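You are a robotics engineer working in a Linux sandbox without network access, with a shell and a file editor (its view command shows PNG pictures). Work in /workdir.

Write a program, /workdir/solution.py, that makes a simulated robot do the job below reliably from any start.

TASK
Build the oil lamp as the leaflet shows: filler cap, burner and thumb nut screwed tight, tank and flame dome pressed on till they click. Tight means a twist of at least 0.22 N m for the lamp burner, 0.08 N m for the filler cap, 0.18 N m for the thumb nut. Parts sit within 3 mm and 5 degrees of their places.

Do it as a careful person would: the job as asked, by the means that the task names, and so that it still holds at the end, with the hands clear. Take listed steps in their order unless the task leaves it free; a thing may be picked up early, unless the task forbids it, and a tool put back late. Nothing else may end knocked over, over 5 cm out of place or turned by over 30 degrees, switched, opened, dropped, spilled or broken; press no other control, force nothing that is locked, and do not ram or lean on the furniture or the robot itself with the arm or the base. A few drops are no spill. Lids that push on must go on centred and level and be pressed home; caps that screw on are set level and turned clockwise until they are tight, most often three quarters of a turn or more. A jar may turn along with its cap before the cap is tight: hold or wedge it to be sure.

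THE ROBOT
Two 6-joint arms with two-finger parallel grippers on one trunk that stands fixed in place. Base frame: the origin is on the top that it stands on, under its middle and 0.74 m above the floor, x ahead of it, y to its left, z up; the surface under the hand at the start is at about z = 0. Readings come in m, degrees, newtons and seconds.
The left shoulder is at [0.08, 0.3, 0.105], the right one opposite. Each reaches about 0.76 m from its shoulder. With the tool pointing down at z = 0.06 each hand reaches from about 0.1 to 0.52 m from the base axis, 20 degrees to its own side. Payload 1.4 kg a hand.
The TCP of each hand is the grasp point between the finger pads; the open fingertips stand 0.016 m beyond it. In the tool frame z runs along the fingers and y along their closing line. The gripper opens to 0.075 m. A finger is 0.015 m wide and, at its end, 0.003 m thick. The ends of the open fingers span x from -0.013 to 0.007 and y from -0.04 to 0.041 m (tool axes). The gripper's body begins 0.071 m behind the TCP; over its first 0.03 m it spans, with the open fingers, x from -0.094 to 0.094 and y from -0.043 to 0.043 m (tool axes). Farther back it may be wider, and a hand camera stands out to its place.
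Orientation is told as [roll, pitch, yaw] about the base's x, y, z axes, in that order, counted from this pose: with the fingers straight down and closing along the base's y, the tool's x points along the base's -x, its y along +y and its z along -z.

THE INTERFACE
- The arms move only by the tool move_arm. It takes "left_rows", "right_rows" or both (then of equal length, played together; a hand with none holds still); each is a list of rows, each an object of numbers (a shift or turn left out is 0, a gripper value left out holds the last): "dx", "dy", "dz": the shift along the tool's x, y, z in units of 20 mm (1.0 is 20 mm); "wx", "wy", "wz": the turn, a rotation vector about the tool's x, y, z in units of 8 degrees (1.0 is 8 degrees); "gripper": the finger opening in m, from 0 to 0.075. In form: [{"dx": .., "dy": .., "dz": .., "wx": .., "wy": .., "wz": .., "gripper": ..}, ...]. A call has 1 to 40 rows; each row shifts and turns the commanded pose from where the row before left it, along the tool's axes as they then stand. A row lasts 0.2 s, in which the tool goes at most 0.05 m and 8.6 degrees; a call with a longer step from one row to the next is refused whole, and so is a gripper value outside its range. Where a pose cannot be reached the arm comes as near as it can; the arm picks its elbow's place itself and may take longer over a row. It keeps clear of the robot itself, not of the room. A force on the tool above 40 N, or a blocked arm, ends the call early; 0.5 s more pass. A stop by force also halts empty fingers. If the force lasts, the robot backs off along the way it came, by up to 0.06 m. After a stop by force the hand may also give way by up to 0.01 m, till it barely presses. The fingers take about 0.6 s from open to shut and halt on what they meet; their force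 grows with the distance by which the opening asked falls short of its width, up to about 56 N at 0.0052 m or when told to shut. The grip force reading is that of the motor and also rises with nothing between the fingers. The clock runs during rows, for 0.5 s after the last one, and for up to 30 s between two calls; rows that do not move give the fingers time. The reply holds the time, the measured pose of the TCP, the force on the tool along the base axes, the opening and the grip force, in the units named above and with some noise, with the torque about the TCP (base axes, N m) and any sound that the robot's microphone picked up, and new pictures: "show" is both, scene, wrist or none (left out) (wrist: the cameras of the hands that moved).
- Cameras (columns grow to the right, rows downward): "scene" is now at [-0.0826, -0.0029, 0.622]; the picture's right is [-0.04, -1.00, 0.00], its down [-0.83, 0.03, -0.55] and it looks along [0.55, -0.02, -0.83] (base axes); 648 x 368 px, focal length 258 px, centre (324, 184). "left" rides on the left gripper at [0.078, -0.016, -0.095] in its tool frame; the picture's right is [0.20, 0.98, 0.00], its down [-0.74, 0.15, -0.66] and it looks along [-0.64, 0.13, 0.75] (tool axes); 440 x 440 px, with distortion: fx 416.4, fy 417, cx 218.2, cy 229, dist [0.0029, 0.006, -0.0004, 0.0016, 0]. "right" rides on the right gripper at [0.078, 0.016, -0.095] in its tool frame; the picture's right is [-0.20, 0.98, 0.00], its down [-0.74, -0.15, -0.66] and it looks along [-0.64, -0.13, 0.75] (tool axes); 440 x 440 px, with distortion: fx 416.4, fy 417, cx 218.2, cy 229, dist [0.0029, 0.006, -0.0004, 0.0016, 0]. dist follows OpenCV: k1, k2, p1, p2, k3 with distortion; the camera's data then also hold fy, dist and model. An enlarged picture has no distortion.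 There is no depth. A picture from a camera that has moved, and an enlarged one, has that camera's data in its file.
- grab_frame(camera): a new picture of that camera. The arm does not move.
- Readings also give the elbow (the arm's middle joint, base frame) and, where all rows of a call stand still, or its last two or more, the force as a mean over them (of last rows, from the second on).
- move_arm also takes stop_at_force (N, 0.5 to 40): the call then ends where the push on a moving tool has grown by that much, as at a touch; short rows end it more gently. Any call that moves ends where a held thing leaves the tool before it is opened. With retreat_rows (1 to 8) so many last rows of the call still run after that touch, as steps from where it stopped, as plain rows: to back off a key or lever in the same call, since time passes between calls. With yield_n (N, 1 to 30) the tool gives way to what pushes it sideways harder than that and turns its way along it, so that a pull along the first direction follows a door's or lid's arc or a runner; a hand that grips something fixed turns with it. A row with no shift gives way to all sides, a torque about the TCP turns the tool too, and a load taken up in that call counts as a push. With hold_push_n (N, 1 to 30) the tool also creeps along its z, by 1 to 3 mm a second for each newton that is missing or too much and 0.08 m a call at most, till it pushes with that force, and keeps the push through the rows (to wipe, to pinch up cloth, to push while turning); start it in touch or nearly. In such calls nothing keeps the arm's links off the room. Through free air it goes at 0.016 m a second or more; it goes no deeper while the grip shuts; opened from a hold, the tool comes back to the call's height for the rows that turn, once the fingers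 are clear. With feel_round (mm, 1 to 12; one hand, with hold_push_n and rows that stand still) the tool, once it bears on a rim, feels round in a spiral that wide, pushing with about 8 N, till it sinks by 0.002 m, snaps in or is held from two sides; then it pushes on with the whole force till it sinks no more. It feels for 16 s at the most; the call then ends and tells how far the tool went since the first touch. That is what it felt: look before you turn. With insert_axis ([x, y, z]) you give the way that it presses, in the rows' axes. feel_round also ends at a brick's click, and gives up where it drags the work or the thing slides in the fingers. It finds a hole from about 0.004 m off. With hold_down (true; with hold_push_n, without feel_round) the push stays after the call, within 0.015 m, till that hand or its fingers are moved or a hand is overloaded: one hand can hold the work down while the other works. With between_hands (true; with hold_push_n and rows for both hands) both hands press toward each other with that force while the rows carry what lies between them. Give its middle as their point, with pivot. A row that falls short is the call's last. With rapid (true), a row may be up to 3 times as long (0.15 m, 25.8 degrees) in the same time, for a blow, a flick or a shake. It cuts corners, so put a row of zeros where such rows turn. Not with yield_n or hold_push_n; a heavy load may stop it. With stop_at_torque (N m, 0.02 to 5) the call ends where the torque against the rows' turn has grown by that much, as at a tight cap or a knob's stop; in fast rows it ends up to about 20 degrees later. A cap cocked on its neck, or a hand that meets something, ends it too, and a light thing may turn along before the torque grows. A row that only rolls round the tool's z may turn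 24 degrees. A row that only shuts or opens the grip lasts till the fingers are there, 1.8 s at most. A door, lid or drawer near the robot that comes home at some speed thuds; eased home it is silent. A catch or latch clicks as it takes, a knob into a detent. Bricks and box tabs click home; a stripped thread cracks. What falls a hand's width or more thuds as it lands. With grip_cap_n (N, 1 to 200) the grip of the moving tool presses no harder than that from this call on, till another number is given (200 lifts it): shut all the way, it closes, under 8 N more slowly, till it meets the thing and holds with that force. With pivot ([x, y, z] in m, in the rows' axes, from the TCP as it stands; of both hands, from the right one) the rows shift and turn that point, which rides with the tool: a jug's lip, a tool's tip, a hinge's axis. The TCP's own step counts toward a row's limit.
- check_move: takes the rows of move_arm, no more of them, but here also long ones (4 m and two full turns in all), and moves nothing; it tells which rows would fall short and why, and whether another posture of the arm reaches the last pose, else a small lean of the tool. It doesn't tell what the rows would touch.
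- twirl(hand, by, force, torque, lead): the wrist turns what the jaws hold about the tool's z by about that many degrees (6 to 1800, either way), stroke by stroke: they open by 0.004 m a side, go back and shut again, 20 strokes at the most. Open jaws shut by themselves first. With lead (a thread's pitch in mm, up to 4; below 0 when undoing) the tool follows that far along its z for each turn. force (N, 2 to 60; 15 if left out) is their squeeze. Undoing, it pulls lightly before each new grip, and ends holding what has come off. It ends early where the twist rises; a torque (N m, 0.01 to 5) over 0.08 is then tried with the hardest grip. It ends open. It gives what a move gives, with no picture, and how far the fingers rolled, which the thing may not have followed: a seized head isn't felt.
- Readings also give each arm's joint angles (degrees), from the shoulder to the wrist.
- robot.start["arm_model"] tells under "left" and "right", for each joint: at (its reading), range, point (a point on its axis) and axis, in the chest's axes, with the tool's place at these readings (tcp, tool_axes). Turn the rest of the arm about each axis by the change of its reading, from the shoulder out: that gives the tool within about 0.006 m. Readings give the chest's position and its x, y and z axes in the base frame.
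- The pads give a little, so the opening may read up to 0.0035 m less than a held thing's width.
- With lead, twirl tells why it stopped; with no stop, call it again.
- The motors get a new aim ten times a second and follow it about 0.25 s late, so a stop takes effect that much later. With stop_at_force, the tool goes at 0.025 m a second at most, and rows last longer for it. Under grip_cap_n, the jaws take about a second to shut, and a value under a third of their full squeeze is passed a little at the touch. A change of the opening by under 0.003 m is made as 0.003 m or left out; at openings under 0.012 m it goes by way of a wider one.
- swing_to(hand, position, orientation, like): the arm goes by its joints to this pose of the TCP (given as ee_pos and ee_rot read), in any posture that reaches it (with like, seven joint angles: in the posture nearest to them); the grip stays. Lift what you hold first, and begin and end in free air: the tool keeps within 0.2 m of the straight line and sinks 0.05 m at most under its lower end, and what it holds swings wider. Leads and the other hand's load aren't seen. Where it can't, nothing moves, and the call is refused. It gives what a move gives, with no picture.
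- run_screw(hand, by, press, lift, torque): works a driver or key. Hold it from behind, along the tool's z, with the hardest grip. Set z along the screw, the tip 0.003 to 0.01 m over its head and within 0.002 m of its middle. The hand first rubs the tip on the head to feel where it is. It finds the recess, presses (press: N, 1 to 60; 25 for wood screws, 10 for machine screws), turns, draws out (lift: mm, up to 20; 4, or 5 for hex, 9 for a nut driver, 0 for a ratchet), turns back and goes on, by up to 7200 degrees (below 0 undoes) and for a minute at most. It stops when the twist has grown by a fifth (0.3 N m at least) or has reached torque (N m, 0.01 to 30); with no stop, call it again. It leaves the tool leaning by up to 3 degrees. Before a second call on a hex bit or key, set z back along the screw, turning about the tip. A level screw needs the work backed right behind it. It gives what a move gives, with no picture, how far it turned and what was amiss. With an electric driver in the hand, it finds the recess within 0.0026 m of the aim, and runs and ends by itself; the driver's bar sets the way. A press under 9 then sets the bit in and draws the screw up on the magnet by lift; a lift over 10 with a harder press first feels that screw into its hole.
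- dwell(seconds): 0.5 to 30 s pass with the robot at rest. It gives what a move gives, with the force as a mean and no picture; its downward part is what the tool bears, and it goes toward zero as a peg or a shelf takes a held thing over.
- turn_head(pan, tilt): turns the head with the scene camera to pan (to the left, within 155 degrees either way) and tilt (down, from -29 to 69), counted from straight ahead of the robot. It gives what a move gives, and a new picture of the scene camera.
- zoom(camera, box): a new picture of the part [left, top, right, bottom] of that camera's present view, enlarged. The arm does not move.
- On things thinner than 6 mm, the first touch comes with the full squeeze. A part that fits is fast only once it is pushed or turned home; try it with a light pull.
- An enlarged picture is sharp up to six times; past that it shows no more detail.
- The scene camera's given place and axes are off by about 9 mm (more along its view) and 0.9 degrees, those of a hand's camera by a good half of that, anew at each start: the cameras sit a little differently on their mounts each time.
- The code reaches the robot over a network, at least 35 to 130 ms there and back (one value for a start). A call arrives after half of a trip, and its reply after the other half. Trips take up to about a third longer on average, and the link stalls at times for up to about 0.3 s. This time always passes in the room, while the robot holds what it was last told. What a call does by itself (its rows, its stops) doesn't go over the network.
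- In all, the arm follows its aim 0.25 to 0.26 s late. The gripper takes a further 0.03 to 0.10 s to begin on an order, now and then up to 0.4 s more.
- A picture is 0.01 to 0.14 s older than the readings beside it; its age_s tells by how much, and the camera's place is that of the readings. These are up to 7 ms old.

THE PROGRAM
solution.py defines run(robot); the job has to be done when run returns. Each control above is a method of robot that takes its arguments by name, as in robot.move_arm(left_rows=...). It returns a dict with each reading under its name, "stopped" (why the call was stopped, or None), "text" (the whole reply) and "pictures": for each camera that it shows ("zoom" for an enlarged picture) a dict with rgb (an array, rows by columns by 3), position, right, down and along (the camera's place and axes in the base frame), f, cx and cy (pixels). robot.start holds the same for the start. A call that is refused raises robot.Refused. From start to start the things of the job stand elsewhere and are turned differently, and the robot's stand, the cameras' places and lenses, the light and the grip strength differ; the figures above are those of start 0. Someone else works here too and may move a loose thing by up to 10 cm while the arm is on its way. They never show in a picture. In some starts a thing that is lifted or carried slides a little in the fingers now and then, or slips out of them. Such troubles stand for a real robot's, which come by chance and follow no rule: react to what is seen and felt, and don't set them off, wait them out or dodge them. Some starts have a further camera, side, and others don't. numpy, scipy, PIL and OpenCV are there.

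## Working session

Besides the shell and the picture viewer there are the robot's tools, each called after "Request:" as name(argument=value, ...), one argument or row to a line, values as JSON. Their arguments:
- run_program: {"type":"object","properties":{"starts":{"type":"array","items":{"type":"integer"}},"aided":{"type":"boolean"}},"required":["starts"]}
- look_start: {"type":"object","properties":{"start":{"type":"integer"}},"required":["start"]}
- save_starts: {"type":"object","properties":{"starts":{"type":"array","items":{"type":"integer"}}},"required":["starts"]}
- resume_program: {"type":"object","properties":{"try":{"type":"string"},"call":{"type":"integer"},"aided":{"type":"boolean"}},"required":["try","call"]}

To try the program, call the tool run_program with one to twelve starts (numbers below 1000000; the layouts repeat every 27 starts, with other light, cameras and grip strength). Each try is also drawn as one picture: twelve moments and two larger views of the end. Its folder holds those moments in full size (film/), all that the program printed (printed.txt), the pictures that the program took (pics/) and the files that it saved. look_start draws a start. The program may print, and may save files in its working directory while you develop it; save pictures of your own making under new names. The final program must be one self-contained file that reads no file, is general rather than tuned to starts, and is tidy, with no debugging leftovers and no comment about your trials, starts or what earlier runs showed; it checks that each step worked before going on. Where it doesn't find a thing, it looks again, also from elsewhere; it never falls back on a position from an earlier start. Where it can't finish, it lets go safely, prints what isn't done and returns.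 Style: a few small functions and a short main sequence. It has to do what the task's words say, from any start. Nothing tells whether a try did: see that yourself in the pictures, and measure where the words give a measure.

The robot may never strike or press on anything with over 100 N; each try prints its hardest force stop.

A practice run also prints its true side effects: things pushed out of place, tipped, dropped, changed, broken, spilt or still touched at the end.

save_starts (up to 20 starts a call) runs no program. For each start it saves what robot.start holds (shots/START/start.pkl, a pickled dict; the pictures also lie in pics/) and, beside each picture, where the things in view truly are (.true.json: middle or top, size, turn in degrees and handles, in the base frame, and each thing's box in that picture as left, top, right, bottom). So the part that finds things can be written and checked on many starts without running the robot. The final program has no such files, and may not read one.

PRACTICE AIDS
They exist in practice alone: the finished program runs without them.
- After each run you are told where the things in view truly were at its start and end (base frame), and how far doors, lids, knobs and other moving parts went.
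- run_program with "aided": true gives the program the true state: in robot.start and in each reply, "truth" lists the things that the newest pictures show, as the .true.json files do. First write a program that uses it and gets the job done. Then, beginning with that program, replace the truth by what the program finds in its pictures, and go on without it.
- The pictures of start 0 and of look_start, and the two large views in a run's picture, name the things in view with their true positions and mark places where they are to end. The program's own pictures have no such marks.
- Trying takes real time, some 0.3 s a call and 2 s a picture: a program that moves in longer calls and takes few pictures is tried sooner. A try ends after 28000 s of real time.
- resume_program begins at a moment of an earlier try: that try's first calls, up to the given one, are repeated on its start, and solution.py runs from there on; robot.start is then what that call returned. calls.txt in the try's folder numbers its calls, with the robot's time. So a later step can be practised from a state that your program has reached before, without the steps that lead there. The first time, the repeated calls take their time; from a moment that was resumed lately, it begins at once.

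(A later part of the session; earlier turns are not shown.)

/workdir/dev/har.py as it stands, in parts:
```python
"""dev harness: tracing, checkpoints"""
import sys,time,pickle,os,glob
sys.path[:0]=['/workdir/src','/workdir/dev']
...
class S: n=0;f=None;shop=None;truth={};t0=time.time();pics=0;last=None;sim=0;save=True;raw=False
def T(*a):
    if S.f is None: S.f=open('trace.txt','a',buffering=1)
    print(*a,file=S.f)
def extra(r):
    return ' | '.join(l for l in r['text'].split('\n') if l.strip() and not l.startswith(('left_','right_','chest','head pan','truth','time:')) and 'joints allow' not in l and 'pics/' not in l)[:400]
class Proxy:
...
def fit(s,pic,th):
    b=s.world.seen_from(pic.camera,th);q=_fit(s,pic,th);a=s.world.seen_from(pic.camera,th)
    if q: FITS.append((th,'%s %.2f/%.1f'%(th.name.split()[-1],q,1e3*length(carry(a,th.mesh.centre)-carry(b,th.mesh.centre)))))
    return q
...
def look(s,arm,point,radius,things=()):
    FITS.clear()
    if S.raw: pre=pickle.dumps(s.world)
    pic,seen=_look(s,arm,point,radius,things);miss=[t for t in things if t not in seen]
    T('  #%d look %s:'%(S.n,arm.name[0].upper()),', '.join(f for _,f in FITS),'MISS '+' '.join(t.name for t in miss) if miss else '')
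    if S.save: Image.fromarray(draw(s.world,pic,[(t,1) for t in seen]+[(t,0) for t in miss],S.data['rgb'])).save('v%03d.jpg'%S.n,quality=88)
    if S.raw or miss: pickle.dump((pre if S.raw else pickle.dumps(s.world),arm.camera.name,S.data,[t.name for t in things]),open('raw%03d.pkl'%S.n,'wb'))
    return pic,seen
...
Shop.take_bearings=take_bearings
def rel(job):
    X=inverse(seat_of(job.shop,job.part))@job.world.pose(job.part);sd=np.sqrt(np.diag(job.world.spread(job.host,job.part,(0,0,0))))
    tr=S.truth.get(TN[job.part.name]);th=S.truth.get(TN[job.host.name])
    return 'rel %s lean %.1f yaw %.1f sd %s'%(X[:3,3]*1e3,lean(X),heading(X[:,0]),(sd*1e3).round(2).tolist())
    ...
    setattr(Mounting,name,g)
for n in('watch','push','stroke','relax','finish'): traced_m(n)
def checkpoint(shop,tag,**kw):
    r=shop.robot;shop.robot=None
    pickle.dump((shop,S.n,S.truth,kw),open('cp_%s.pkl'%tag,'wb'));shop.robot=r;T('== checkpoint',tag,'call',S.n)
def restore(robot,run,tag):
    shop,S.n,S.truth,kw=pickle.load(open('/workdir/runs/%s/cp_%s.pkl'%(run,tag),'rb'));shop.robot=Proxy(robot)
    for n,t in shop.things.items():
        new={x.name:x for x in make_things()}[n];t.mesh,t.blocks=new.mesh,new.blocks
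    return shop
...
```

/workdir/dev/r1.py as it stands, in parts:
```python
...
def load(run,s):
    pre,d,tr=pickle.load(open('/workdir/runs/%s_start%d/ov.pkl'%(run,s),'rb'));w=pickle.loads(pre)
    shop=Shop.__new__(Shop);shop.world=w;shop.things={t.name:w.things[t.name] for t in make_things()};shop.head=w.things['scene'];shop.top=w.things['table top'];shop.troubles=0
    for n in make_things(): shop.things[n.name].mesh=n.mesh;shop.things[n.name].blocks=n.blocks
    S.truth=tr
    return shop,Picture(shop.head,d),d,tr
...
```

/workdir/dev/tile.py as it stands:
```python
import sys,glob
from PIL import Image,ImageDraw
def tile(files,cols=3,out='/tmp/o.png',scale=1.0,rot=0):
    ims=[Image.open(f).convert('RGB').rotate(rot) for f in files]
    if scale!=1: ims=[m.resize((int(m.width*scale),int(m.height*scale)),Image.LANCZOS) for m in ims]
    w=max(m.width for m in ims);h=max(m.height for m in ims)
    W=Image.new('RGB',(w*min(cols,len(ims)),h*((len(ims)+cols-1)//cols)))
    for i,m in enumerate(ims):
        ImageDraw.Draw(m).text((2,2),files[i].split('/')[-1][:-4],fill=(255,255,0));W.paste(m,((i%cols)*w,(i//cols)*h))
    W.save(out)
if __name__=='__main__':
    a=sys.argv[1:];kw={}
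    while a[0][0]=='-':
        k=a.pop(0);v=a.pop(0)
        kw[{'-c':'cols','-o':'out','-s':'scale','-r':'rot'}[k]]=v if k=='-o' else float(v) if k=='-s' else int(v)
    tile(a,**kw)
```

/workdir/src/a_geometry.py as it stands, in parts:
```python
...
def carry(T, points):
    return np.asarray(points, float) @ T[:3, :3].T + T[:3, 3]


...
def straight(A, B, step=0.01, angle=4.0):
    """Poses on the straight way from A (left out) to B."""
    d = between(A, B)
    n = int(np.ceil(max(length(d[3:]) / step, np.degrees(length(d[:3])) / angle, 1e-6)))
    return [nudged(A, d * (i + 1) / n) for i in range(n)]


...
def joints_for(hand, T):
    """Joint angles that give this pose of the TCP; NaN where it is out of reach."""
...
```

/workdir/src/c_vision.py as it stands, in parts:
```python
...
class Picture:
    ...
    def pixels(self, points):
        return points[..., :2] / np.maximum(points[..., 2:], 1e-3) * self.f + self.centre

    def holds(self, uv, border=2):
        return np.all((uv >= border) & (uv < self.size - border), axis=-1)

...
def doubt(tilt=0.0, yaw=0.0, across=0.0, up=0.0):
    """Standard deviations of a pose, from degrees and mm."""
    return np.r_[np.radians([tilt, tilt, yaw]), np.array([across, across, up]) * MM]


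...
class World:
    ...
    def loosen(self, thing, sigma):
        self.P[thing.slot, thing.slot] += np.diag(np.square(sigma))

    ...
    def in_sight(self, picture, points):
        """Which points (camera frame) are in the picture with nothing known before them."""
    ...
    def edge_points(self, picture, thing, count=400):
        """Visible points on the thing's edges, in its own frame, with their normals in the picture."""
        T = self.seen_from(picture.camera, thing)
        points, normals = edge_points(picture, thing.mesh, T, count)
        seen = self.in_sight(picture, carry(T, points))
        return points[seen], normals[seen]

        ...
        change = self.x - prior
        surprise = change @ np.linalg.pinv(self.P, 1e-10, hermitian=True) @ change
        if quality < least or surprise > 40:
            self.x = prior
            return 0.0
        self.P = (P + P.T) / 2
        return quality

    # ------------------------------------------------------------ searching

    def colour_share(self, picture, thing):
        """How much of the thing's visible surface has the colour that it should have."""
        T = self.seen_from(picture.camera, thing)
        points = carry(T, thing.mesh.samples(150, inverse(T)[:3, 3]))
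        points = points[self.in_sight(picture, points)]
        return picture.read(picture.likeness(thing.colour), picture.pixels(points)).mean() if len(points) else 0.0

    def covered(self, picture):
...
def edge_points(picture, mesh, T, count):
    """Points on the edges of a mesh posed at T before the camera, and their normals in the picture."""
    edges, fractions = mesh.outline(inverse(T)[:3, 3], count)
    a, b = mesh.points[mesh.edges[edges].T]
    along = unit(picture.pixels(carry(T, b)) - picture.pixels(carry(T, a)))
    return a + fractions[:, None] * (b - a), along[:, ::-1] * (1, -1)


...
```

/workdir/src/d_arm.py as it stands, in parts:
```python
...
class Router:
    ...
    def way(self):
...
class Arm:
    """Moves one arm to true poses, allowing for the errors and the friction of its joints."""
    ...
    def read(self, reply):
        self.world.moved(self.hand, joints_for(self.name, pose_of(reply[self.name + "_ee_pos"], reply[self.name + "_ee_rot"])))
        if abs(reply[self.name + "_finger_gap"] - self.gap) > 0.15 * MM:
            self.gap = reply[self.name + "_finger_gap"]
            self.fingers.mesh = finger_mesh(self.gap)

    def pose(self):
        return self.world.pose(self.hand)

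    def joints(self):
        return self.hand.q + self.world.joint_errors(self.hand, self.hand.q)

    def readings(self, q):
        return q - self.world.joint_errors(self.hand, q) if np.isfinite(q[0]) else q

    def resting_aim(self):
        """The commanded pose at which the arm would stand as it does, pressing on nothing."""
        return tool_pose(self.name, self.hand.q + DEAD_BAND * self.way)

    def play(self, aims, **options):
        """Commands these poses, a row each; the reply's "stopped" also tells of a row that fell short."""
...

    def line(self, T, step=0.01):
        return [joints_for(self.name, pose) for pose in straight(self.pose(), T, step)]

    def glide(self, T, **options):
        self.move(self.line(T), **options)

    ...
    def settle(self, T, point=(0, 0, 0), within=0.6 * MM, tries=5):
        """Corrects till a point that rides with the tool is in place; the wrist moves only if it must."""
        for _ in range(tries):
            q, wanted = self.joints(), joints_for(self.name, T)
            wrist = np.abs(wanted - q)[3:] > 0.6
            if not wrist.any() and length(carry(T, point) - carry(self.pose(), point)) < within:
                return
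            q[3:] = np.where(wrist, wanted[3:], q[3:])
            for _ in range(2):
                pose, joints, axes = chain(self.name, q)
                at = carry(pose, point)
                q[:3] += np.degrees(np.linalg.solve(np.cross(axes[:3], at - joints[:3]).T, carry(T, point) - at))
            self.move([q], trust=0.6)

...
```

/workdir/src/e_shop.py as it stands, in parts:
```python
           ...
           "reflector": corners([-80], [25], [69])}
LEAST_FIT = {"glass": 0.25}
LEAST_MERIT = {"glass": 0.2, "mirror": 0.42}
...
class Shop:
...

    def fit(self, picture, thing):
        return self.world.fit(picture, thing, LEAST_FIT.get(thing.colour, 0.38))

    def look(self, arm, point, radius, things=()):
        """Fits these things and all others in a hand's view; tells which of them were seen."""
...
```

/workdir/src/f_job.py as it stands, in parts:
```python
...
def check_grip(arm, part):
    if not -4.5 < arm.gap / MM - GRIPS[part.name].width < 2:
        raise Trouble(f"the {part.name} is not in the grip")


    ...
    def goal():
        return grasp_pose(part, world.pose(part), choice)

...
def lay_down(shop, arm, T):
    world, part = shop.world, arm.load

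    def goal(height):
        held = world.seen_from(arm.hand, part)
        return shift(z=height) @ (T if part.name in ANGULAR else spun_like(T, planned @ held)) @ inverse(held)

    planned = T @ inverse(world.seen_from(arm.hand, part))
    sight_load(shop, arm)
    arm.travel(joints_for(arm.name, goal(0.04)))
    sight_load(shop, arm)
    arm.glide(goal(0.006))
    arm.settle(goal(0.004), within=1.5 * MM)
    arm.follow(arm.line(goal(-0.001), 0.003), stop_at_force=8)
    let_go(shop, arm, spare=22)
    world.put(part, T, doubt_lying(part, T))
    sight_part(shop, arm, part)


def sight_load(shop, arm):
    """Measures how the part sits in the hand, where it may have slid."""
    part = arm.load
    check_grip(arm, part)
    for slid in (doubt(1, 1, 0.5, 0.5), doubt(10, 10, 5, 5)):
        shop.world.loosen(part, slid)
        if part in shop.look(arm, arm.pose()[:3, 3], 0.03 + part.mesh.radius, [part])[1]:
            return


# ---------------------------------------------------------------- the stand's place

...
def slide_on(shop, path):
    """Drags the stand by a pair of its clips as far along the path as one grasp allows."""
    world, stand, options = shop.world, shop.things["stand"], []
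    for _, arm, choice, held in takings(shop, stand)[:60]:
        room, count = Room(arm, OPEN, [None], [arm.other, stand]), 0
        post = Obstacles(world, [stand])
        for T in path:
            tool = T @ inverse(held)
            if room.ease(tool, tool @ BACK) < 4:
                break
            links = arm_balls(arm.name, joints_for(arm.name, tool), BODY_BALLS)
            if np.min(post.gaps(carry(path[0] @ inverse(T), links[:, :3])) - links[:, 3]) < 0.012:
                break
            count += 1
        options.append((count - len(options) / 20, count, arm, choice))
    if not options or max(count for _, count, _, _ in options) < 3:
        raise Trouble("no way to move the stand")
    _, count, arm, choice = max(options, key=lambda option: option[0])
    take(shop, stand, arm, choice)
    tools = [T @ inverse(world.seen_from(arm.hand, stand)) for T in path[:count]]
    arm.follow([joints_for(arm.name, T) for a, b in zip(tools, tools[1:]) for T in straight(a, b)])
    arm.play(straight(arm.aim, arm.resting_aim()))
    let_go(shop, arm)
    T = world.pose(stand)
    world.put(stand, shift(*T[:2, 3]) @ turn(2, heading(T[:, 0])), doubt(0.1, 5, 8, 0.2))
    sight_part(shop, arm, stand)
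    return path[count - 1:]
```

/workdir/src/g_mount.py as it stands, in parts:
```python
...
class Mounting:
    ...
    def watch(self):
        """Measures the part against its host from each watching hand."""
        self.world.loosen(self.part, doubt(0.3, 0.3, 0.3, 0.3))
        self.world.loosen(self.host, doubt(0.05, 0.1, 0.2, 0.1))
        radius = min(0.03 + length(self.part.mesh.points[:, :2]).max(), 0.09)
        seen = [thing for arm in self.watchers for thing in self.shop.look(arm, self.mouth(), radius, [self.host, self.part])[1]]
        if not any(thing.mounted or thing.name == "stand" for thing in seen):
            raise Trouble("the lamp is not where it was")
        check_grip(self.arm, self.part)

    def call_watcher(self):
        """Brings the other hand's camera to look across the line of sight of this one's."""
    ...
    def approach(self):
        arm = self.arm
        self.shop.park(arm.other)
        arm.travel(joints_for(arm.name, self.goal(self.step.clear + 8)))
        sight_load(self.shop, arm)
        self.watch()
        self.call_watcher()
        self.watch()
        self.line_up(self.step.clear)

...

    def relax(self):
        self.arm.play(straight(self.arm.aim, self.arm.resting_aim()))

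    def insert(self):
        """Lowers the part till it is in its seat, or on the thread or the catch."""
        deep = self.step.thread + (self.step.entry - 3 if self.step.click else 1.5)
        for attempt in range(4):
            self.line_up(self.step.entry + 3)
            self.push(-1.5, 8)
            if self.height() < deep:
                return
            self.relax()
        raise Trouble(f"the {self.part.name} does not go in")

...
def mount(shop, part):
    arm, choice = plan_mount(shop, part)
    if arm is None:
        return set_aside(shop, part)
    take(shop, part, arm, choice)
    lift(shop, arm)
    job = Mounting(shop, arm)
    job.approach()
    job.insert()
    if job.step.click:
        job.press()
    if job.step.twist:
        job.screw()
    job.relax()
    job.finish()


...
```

Request:
run_program(
  starts=[0,1],
  aided=true,
)

```text
start 0: the program ran to its end; ended at 189 s after 96 calls; force stops 0; side effects: lamp tank is still touched; picture: runs/016_start0/film.png
truly, at the start (base frame, m): lamp stand middle [0.389, -0.005, 0.106], turned -11.0 degrees; cork washer middle [0.405, 0.225, 0.02], turned -90.0 degrees; lamp wick middle [0.405, 0.295, 0.06], turned -90.0 degrees; chimney collar middle [0.193, 0.055, 0.01], turned -116.0 degrees; glass chimney middle [0.216, -0.06, 0.08], turned 164.0 degrees; tin reflector middle [0.374, 0.407, 0.023], turned 147.0 degrees; oil tank middle [0.27, 0.184, 0.033], turned 6.0 degrees; lamp burner middle [0.249, -0.242, 0.022], turned -96.0 degrees; flame dome middle [0.455, -0.312, 0.02], turned -34.0 degrees; filler cap middle [0.434, -0.158, 0.008], turned 110.0 degrees; thumb nut middle [0.094, -0.18, 0.007], turned -178.0 degrees; leaflet middle [0.609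, -0.151, 0.133], turned -90.0 degrees
truly, at the end (base frame, m): lamp stand middle [0.298, -0.041, 0.106], turned -113.0 degrees; cork washer middle [0.405, 0.225, 0.02], turned -90.0 degrees; lamp wick middle [0.405, 0.295, 0.06], turned -90.0 degrees; chimney collar middle [0.193, 0.055, 0.01], turned -116.0 degrees; glass chimney middle [0.371, -0.396, 0.08], turned 57.0 degrees; tin reflector middle [0.374, 0.407, 0.023], turned 147.0 degrees; oil tank middle [0.27, -0.027, 0.081], turned -113.0 degrees; lamp burner middle [0.249, -0.242, 0.022], turned -96.0 degrees; flame dome middle [0.455, -0.312, 0.02], turned -34.0 degrees; filler cap middle [0.434, -0.158, 0.008], turned 110.0 degrees; thumb nut middle [0.094, -0.18, 0.007], turned -178.0 degrees; leaflet middle [0.609, -0.151, 0.133], turned -90.0 degrees

start 1: the program ran to its end; ended at 153 s after 69 calls; force stops 0; side effects: lamp tank is still touched; picture: runs/016_start1/film.png
truly, at the start (base frame, m): lamp stand middle [0.329, 0.144, 0.106], turned -13.0 degrees; cork washer middle [0.405, 0.325, 0.02], turned -90.0 degrees; lamp wick middle [0.405, 0.395, 0.06], turned -90.0 degrees; chimney collar middle [0.145, -0.099, 0.01], turned 32.0 degrees; glass chimney middle [0.427, -0.177, 0.08], turned -145.0 degrees; oil tank middle [0.22, 0.34, 0.033], turned 53.0 degrees; lamp burner middle [0.402, -0.04, 0.022], turned 106.0 degrees; flame dome middle [0.374, -0.284, 0.02], turned 78.0 degrees; filler cap middle [0.317, -0.052, 0.008], turned 79.0 degrees; thumb nut middle [0.234, -0.178, 0.007], turned 35.0 degrees; leaflet middle [0.609, -0.153, 0.133], turned -91.0 degrees
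truly, at the end (base frame, m): lamp stand middle [0.21, 0.003, 0.106], turned -122.0 degrees; cork washer middle [0.405, 0.325, 0.02], turned -90.0 degrees; lamp wick middle [0.405, 0.395, 0.06], turned -90.0 degrees; chimney collar middle [0.145, -0.099, 0.01], turned 32.0 degrees; glass chimney middle [0.427, -0.177, 0.08], turned -145.0 degrees; tin reflector middle [0.406, 0.583, 0.016], turned -36.0 degrees; oil tank middle [0.18, 0.02, 0.076], turned -123.0 degrees; flame dome middle [0.374, -0.284, 0.02], turned 78.0 degrees; thumb nut middle [0.234, -0.178, 0.007], turned 35.0 degrees
```

```bash
cd /workdir; tail -n +15 runs/016_start0/trace.txt | cut -c1-230 | sed 's/ M \[[^]]*\]//'; tail -8 runs/016_start1/trace.txt | cut -c1-200
```

```text
#23 t40  L n21  p [200.  128.4 138.2] F [ 0.8 -0.2  0.7] g74.7/0 
  #24 bearings left camera True stand 0.54/0.3, tank 0.74/0.0, cap 0.51/0.1, collar 0.57/0.1, chimney 0.45/0.1
#25 t45  L n12  p [225.9 219.5 136.2] F [ 0.2 -0.6  0.4] g74.7/0 
  #26 bearings left camera True tank 0.73/0.2, rack 0.46/0.4, washer 0.70/0.1, wick 0.78/0.4, reflector 0.56/0.3
#27 t50  L n14  p [332.1 170.1 135.1] F [-1.7  0.2 -0.8] g74.7/0 
  #28 bearings left camera True stand 0.65/0.3, tank 0.75/0.1, rack 0.69/0.1, cap 0.50/0.1, washer 0.76/0.2
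#29 t56  L n20  p [342.5 294.4 522.9] F [ 0.  -0.   0.9] g74.7/0 
#30 t61  R n22  p [ 295.8 -189.8  139.4] F [ 0.3 -0.5  0.6] g75.0/0 
  #31 bearings right camera True stand 0.66/0.3, tank 0.73/0.0, rack 0.52/0.2, cap 0.67/1.5, washer 0.50/0.2, wick 0.74/0.1, collar 0.61/0.1, chimney 0.66/0.2, reflector 0.56/0.2
#32 t69  R n20  p [ 224.5 -224.8  132.6] F [1.  0.1 0.6] g75.0/0 
  #33 bearings right camera True cap 0.51/0.1, burner 0.64/0.5, dome 0.77/0.3
#34 t74  R n14  p [ 326.8 -175.5  132.7] F [-1.8 -0.1 -1.3] g75.0/0 
  #35 bearings right camera True stand 0.62/0.4, cap 0.64/0.1
#36 t79  R n20  p [ 339.4 -300.3  517.1] F [-0.4 -0.1 -1.1] g75.0/0 
  calib left [-0.26, -0.88, 0.69, 0.41, 0.96, 1.87] sd [0.19, 0.18, 0.16, 0.19, 0.13, 0.2] cam [0.1, 0.5, -0.03] [1.7, -2.3, 8.9]
  calib right [0.69, 0.12, -0.69, 0.46, 0.93, -2.04] sd [0.19, 0.28, 0.25, 0.17, 0.12, 0.24] cam [-0.28, 0.68, 0.05] [1.4, 0.2, 1.2]
leaflet [612,-153,126]; stand [0,2,-1]; tank [-3,3,0]; rack [403,304,49]; cap [1,2,-1]; washer [-2,4,-1]; burner [-1,0,0]; wick [-3,4,0]; collar [-2,2,0]; dome [1,0,-1]; nut [-2,0,0]; chimney [-1,1,0]; reflector [-4,5,-2] L44
== checkpoint ready call 36
> set_aside chimney (real 110s)
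> take chimney right ((0, 0, 141), 30, 40, 0) (real 110s)
#37 t82  R n1 {'grip_cap_n': 200} p [ 339.2 -299.6  517.8] F [-0.2 -0.8 -1.3] g61.9/0 
#38 t87  R n22  p [180.8 -75.9 187.5] F [0.6 0.1 0.9] g61.9/0 
  #39 look R: fingers 0.93/0.2, chimney 0.52/4.0, stand 0.41/1.6, tank 0.78/2.5, rack 0.39/0.6, cap 0.47/0.9, washer 0.63/0.6, wick 0.88/0.1 
#40 t90  R n5  p [195.  -68.8 167.7] F [-0.7  0.3  0.9] g61.9/0 
  #41 look R: fingers 0.92/0.1, chimney 0.48/0.9, stand 0.51/0.7, tank 0.84/0.7, rack 0.41/0.5, cap 0.80/0.1, washer 0.55/0.3 
#42 t91  R n3  p [200.9 -64.  158.9] F [-0.5  0.1  0.8] g61.9/0 
#43 t93  R n4 {'stop_at_force': 15} p [212.2 -59.5 145.8] F [-0.8  0.2  0.5] g61.9/0 
#44 t94  R n3  p [211.6 -56.8 144. ] F [-0.2 -0.   1.2] g61.9/0 
#45 t95  R n3  p [212.2 -57.5 143. ] F [-0.3  1.1  1. ] g61.9/0 
#46 t97  R n1 {'grip_cap_n': 30} p [212.7 -57.8 142.5] F [-0.3  1.2  0.6] g40.5/28 
#47 t99  R n4  p [211.9 -59.7 159.4] F [-0.7 -1.3 -2.6] g40.5/27 
> lay_down right (real 136s)
  #48 look R: fingers 0.89/0.0, chimney 0.60/3.6, stand 0.46/0.5, tank 0.92/0.8, rack 0.48/0.5, washer 0.62/0.3 
#49 t106  R n33  p [ 375.7 -389.3  178.6] F [-1.6 -0.4 -2.2] g39.9/27 
  #50 look R: fingers 0.86/0.0, chimney 0.33/1.4 
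#51 t109  R n6  p [ 374.2 -391.8  147.9] F [1.1 0.6 2. ] g39.9/27 
#52 t110  R n3  p [ 375.1 -395.6  146.6] F [-0.3  1.6  7.5] g39.9/27 
#53 t111  R n3  p [ 375.3 -394.9  145.7] F [-2.9  0.6  8.2] g39.9/28 
#54 t112  R n3  p [ 376.4 -394.9  145.9] F [-3.9  0.3  6.5] g39.9/27 
#55 t114  R n3  p [ 376.2 -395.1  145.8] F [-0.9  0.5  9.8] g39.9/27 
#56 t115  R n3  p [ 375.9 -394.4  145.6] F [-1.2  0.5 10.2] g39.9/27 
#57 t116  R n5 {'stop_at_force': 8} p [ 375.6 -396.   146.6] F [0.  1.2 5.2] g40.0/28 stopped in row 4 (right hand): the force on the tool changed by as much as was asked; the commanded pose now lies on the r
> let_go right (real 160s)
#58 t117  R n1 {'grip_cap_n': 200} p [ 375.4 -395.7  146.4] F [ 0.2 -0.   1.1] g61.9/0 
#59 t119  R n6  p [ 367.7 -371.9  168.5] F [-1.9 -1.  -1.2] g61.9/0 
  #60 look R: fingers 0.92/0.0, chimney 0.58/5.1 
> slide_on (real 163s)
> take stand left ((42, -32, 19), 0, 20, 0) (real 164s)
#61 t125  R n23  p [ 337.2 -297.8  522.1] F [-0.4  0.5 -1. ] g61.9/0 
#62 t126  L n1 {'grip_cap_n': 200} p [342.6 294.5 523.3] F [-0.   0.3  0.2] g74.7/0 
#63 t132  L n28  p [397.  -40.4  81.3] F [-0.4  0.2 -0.1] g74.7/0 
  #64 look L: fingers 0.76/0.1, stand 0.62/2.8 
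#65 t134  L n5  p [412.1 -47.3  62.9] F [-2.5  2.2 -0.4] g74.7/0 
  #66 look L: fingers 0.75/0.0, stand 0.62/0.9 
#67 t136  L n3  p [414.3 -47.9  53. ] F [-0.3 -0.2  0.7] g74.7/0 
#68 t137  L n3  p [414.3 -47.3  51.7] F [ 0.2 -0.3  0.9] g74.7/0 
#69 t138  L n3  p [417.1 -49.2  55.7] F [-1.7  1.6 -0.2] g74.7/0 
#70 t140  L n3  p [412.7 -45.1  49.1] F [ 2.4 -2.9  0.4] g74.7/0 
#71 t141  L n3  p [416.8 -48.   54.2] F [-1.7  0.9 -1.1] g74.7/0 
#72 t143  L n4 {'stop_at_force': 15} p [419.2 -46.1  36.2] F [-0.5  0.1  1. ] g74.7/0 
#73 t144  L n3  p [421.2 -48.   32.2] F [-2.7  2.6 -0.6] g74.7/0 
#74 t145  L n3  p [423.1 -49.6  35.8] F [-0.7  0.1 -0.1] g74.7/0 
#75 t146  L n3  p [421.1 -46.9  32.4] F [ 2.2 -2.2  1.5] g74.7/0 
#76 t148  L n3  p [421.4 -48.1  33.1] F [-1.1  1.4 -0.7] g74.7/0 
#77 t149  L n1 {'grip_cap_n': 200} p [421.6 -47.3  33. ] F [-0.6 -1.3 -0.5] g67.3/56 
#78 t158  L n40  p [269.8 -81.2  34.5] F [ 4.5 -4.  -0.9] g67.3/56 
#79 t160  L n8  p [249.6 -71.8  33.8] F [ 4.5 -4.9  1.5] g67.3/56 
#80 t161  L n2  p [250.6 -72.9  33.9] F [ 3.8 -0.8  0. ] g67.3/56 
> let_go left (real 196s)
#81 t162  L n1 {'grip_cap_n': 200} p [248.3 -71.9  33.6] F [ 2.2 -2.2  0.7] g75.0/0 
#82 t164  L n6  p [251.9 -56.8  64.5] F [ 0.2  0.  -1.1] g75.0/0 
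  #83 look L: fingers 0.74/0.0, stand 0.63/4.6, burner 0.48/1.4 
== checkpoint stand call 83
> mount tank (real 198s)
> take tank left ((0, 0, 34), 0, 5, 0) (real 199s)
#84 t165  L n1 {'grip_cap_n': 200} p [251.9 -56.9  64.8] F [ 0.  -0.4 -1.3] g75.0/0 
#85 t171  L n24  p [262.8 177.8 100.6] F [ 1.6 -0.9  0.5] g75.0/0 
  #86 look L: fingers 0.82/0.0, tank 0.65/1.2, rack 0.48/0.6, washer 0.67/0.3, wick 0.67/0.1 
#87 t173  L n6  p [262.  182.4  68.2] F [-0.3 -0.2  0.6] g75.0/0 
  #88 look L: fingers 0.80/0.0, tank 0.64/0.8, rack 0.46/0.3, washer 0.71/0.2, wick 0.69/0.1 
#89 t175  L n3  p [263.7 181.2  58.1] F [ 0.1 -0.1  0.5] g75.0/0 
#90 t176  L n4 {'stop_at_force': 15} p [265.5 181.1  39.6] F [ 0.  -0.2  0.6] g75.0/0 
#91 t178  L n3  p [266.  181.4  38.3] F [-0.2 -0.3  0.9] g75.0/0 
#92 t179  L n1 {'grip_cap_n': 200} p [266.  181.6  37.9] F [-0.8  0.1  2.8] g57.8/56 
#93 t181  L n5  p [264.1 183.4  56.9] F [ 0.3 -0.1 -2.6] g57.8/56 
#94 t188  L n34  p [268.7 -30.7  88.4] F [-0.1  0.8 -0.8] g57.8/56 
  #95 look L: fingers 0.79/0.0, tank 0.72/0.4, burner 0.54/2.7 
  #96 look L: fingers 0.79/0.0, tank 0.72/0.0, burner 0.51/0.1 MISS stand
e) and len(x)==4],'(real %.0fs)'%(time.time()-S.t0));return f(*a,**k)
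                                                                                                                                                        ~^^^^^^^^
  File "/workdir/src/g_mount.py", line 200, in mount
    job.approach()
    ~~~~~~~~~~~~^^
  File "/workdir/src/g_mount.py", line 122, in approach
    self.watch()
    ~~~~~~~~~~^^
  File "/workdir/dev/har.py", line 108, in g
    r=f(s,*a,**k);T('  <',name,*[round(x,1) for x in a if np.isscalar(x)],rel(s));return r
  File "/workdir/src/g_mount.py", line 95, in watch
    raise Trouble("the lamp is not where it was")
a_geometry.Trouble: the lamp is not where it was

    self.watch()
    ~~~~~~~~~~^^
  File "/workdir/dev/har.py", line 108, in g
    r=f(s,*a,**k);T('  <',name,*[round(x,1) for x in a if np.isscalar(x)],rel(s));return r
  File "/workdir/src/g_mount.py", line 95, in watch
    raise Trouble("the lamp is not where it was")
a_geometry.Trouble: the lamp is not where it was
```

```bash
cd /workdir/runs/016_start0; python3 ../../dev/tile.py -c 4 -s 0.9 -o /tmp/o.png v039.jpg v041.jpg v048.jpg v050.jpg v060.jpg v066.jpg v088.jpg v096.jpg
```

```text
(no output)
```

View /tmp/o.png

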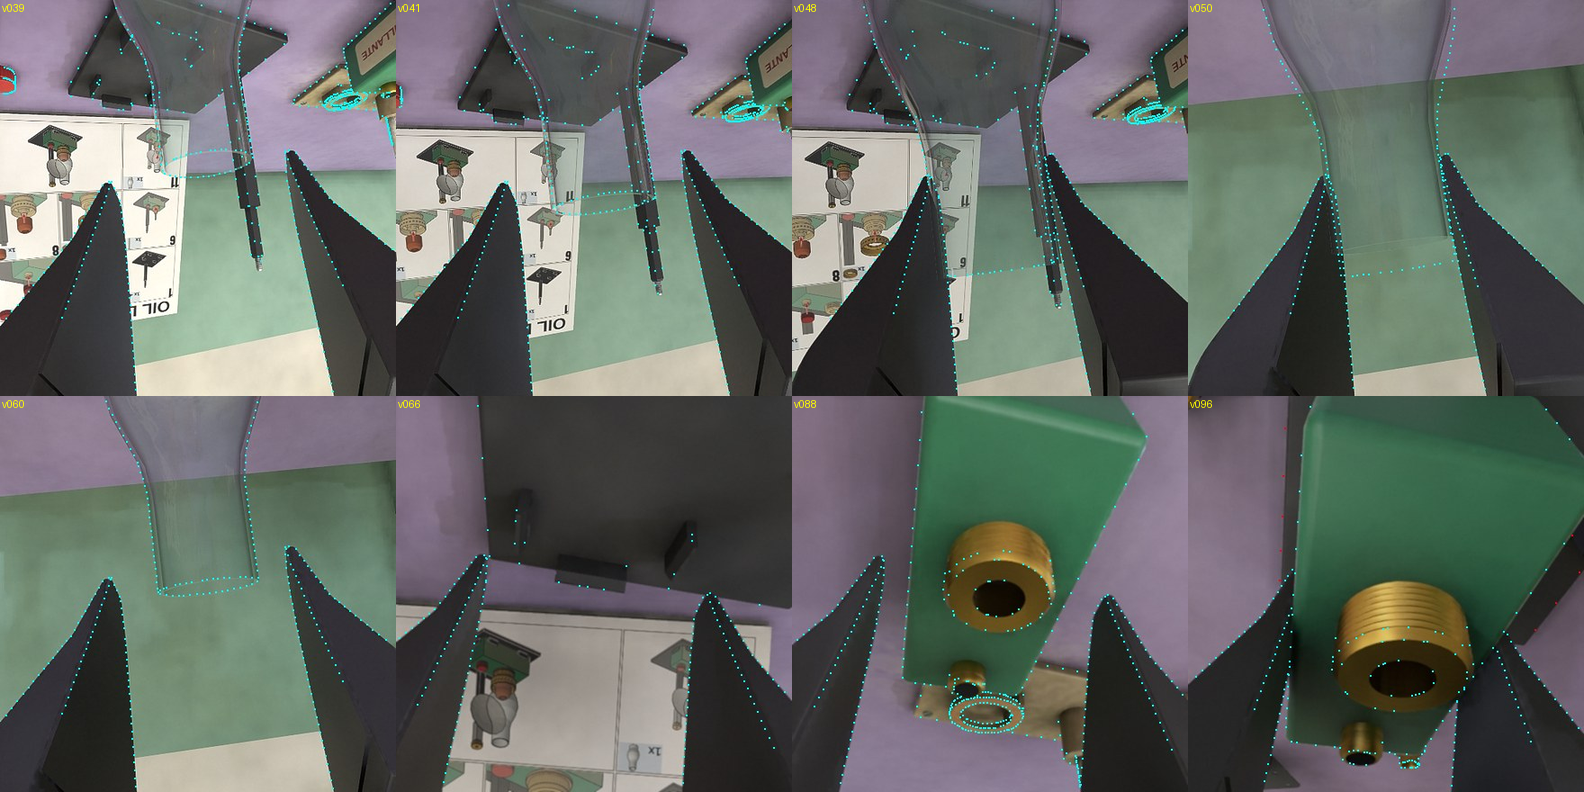

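```bash
cd /workdir; python3 - <<'EOF'
p='src/c_vision.py';s=open(p).read()
s=s.replace('''        points, normals = edge_points(picture, thing.mesh, T, count)
        seen = self.in_sight(picture, carry(T, points))
        return points[seen], normals[seen]''','''        points, normals = edge_points(picture, thing.mesh, T, 8 * count)
        inside = np.flatnonzero(picture.holds(picture.pixels(carry(T, points))))
        inside = inside[::len(inside) // count + 1]
        seen = inside[self.in_sight(picture, carry(T, points[inside]))]
        return points[seen], normals[seen]''')
s=s.replace('''    # ------------------------------------------------------------ searching
''','''    def refit(self, picture, thing, least, doubts):
        """Fits a thing that may have moved by one of these doubts; a larger one must fit clearly better."""
        saved, best = (self.x, self.P), (0.0, self.x, self.P)
        for sigma in doubts:
            self.x, self.P = saved[0], saved[1].copy()
            self.loosen(thing, sigma)
            quality = self.fit(picture, thing, least)
            if quality > 1.12 * best[0]:
                best = quality, self.x, self.P
        quality, self.x, self.P = best
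        return quality

    # ------------------------------------------------------------ searching
''')
open(p,'w').write(s)

p='src/e_shop.py';s=open(p).read()
s=s.replace('''    def fit(self, picture, thing):
        return self.world.fit(picture, thing, LEAST_FIT.get(thing.colour, 0.38))
''','''    def fit(self, picture, thing):
        carried = any(thing is arm.load for arm in self.arms)
        return self.world.refit(picture, thing, LEAST_FIT.get(thing.colour, 0.38), SLIDES if carried else [doubt()])
''')
s=s.replace('''LEAST_FIT =''','''SLIDES = [doubt(0.3, 0.3, 0.2, 0.2), np.r_[np.radians([2, 10, 2]), 0.005, 0.0005, 0.005]]
LEAST_FIT =''',1)
open(p,'w').write(s)

p='src/f_job.py';s=open(p).read()
a=s.index('def sight_load');b=s.index('# ---------------------------------------------------------------- the stand')
s=s[:a]+'''def sight_load(shop, arm):
    """Measures how the part sits in the hand, where it may have slid."""
    check_grip(arm, arm.load)
    shop.look(arm, arm.pose()[:3, 3], 0.03 + arm.load.mesh.radius, [arm.load])


'''+s[b:]
s=s.replace('''    arm.glide(goal(0.006))
    arm.settle(goal(0.004), within=1.5 * MM)
    arm.follow(arm.line(goal(-0.001), 0.003), stop_at_force=8)
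''','''    arm.glide(goal(0.015))
    arm.settle(goal(0.012), within=1.5 * MM)
    arm.follow(arm.line(goal(-0.003), 0.003), stop_at_force=8)
    arm.relax()
''')
s=s.replace("    arm.play(straight(arm.aim, arm.resting_aim()))\n","    arm.relax()\n")
open(p,'w').write(s)

p='src/d_arm.py';s=open(p).read()
s=s.replace('''    def line(self, T''','''    def relax(self):
        """Stops pressing."""
        self.play(straight(self.aim, self.resting_aim()))

    def line(self, T''')
s=s.replace('''        for _ in range(tries):
            q, wanted = self.joints(), joints_for(self.name, T)
            wrist = np.abs(wanted - q)[3:] > 0.6''','''        for attempt in range(tries):
            q, wanted = self.joints(), joints_for(self.name, T)
            wrist = np.abs(wanted - q)[3:] > 0.8 + 0.5 * attempt''')
open(p,'w').write(s)

p='src/g_mount.py';s=open(p).read()
s=s.replace('''    def relax(self):
        self.arm.play(straight(self.arm.aim, self.arm.resting_aim()))

''','').replace('self.relax()','self.arm.relax()').replace('job.relax()','arm.relax()')
s=s.replace('''        self.world.loosen(self.part, doubt(0.3, 0.3, 0.3, 0.3))
''','')
s=s.replace('''        sight_load(self.shop, arm)
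        self.watch()
        self.call_watcher()
        self.watch()''','''        sight_load(self.shop, arm)
        self.call_watcher()
        self.watch()''')
open(p,'w').write(s)

p='dev/har.py';s=open(p).read()
s=s.replace("'stroke','relax','finish'","'stroke','finish'")
s=s.replace('''def rel(job):''','''_follow=Arm.follow
def follow(s,path,*a,**k):
    q0=s.hand.q;r=_follow(s,path,*a,**k)
    if S.joints: T('     dq',np.round(s.readings(path[-1])-q0,2).tolist(),'err',np.round(s.hand.q-s.readings(path[-1]),2).tolist(),s.way.astype(int).tolist())
    return r
Arm.follow=follow;S.joints=False
def rel(job):''')
s=s.replace("return ' | '.join(l for l","return re.sub(r'; the commanded pose now[^|]*| \\((left|right) hand\\)|the force on the tool changed by as much as was asked','',' | '.join(l for l").replace("and 'pics/' not in l)[:400]","and 'pics/' not in l))[:400]").replace("import sys,time,pickle,os,glob","import sys,time,pickle,os,glob,re")
open(p,'w').write(s)
EOF
cat > dev/drv.py <<'EOF'
from har import *
def steps(shop,names):
    try:
        for n in names:
            for k in range(3):
                if not shop.things[n].mounted: mount(shop,shop.things[n])
            checkpoint(shop,n)
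    except Exception:
        import traceback;T('\n'.join(l for l in traceback.format_exc().split('\n') if '^^' not in l and 'har.py' not in l)[-600:])
EOF
cat > solution.py <<'EOF'
import sys; sys.path.insert(0,'/workdir/dev')
from drv import *
def run(robot):
    shop=restore(robot,'016_start0','stand');S.joints=True
    steps(shop,['tank','cap'])
EOF
grep -n checkpoint runs/016_start*/trace.txt; sed -n 80,84p runs/016_start0/calls.txt | cut -c1-200
```

```text
runs/016_start0/trace.txt:32:== checkpoint ready call 36
runs/016_start0/trace.txt:87:== checkpoint stand call 83
runs/016_start1/trace.txt:35:== checkpoint ready call 36
runs/016_start1/trace.txt:58:== checkpoint stand call 55
80 161.0 s move_arm
81 161.8 s move_arm
82 163.7 s move_arm
83 163.8 s zoom
84 165.3 s move_arm
```

Request:
resume_program(
  try="016_start0",
  call=83,
  aided=true,
)

```text
start 0: the program ran to its end; ended at 1012 s after 500 calls; force stops 0; side effects: none; picture: runs/017_start0/film.png
truly, at the start (base frame, m): lamp stand middle [0.389, -0.005, 0.106], turned -11.0 degrees; cork washer middle [0.405, 0.225, 0.02], turned -90.0 degrees; lamp wick middle [0.405, 0.295, 0.06], turned -90.0 degrees; chimney collar middle [0.193, 0.055, 0.01], turned -116.0 degrees; glass chimney middle [0.216, -0.06, 0.08], turned 164.0 degrees; tin reflector middle [0.374, 0.407, 0.023], turned 147.0 degrees; oil tank middle [0.27, 0.184, 0.033], turned 6.0 degrees; lamp burner middle [0.249, -0.242, 0.022], turned -96.0 degrees; flame dome middle [0.455, -0.312, 0.02], turned -34.0 degrees; filler cap middle [0.434, -0.158, 0.008], turned 110.0 degrees; thumb nut middle [0.094, -0.18, 0.007], turned -178.0 degrees; leaflet middle [0.609, -0.151, 0.133], turned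 -90.0 degrees
truly, at the end (base frame, m): lamp stand middle [0.299, -0.041, 0.106], turned -113.0 degrees; cork washer middle [0.405, 0.225, 0.02], turned -90.0 degrees; lamp wick middle [0.405, 0.295, 0.06], turned -90.0 degrees; chimney collar middle [0.193, 0.055, 0.01], turned -116.0 degrees; glass chimney middle [0.371, -0.396, 0.08], turned 57.0 degrees; tin reflector middle [0.374, 0.407, 0.023], turned 147.0 degrees; oil tank middle [0.27, -0.029, 0.043], turned -113.0 degrees; lamp burner middle [0.249, -0.242, 0.022], turned -96.0 degrees; flame dome middle [0.455, -0.312, 0.02], turned -34.0 degrees; filler cap middle [0.252, -0.071, 0.069], turned 45.0 degrees; thumb nut middle [0.094, -0.18, 0.007], turned -178.0 degrees; leaflet middle [0.609, -0.151, 0.133], turned -90.0 degrees
```

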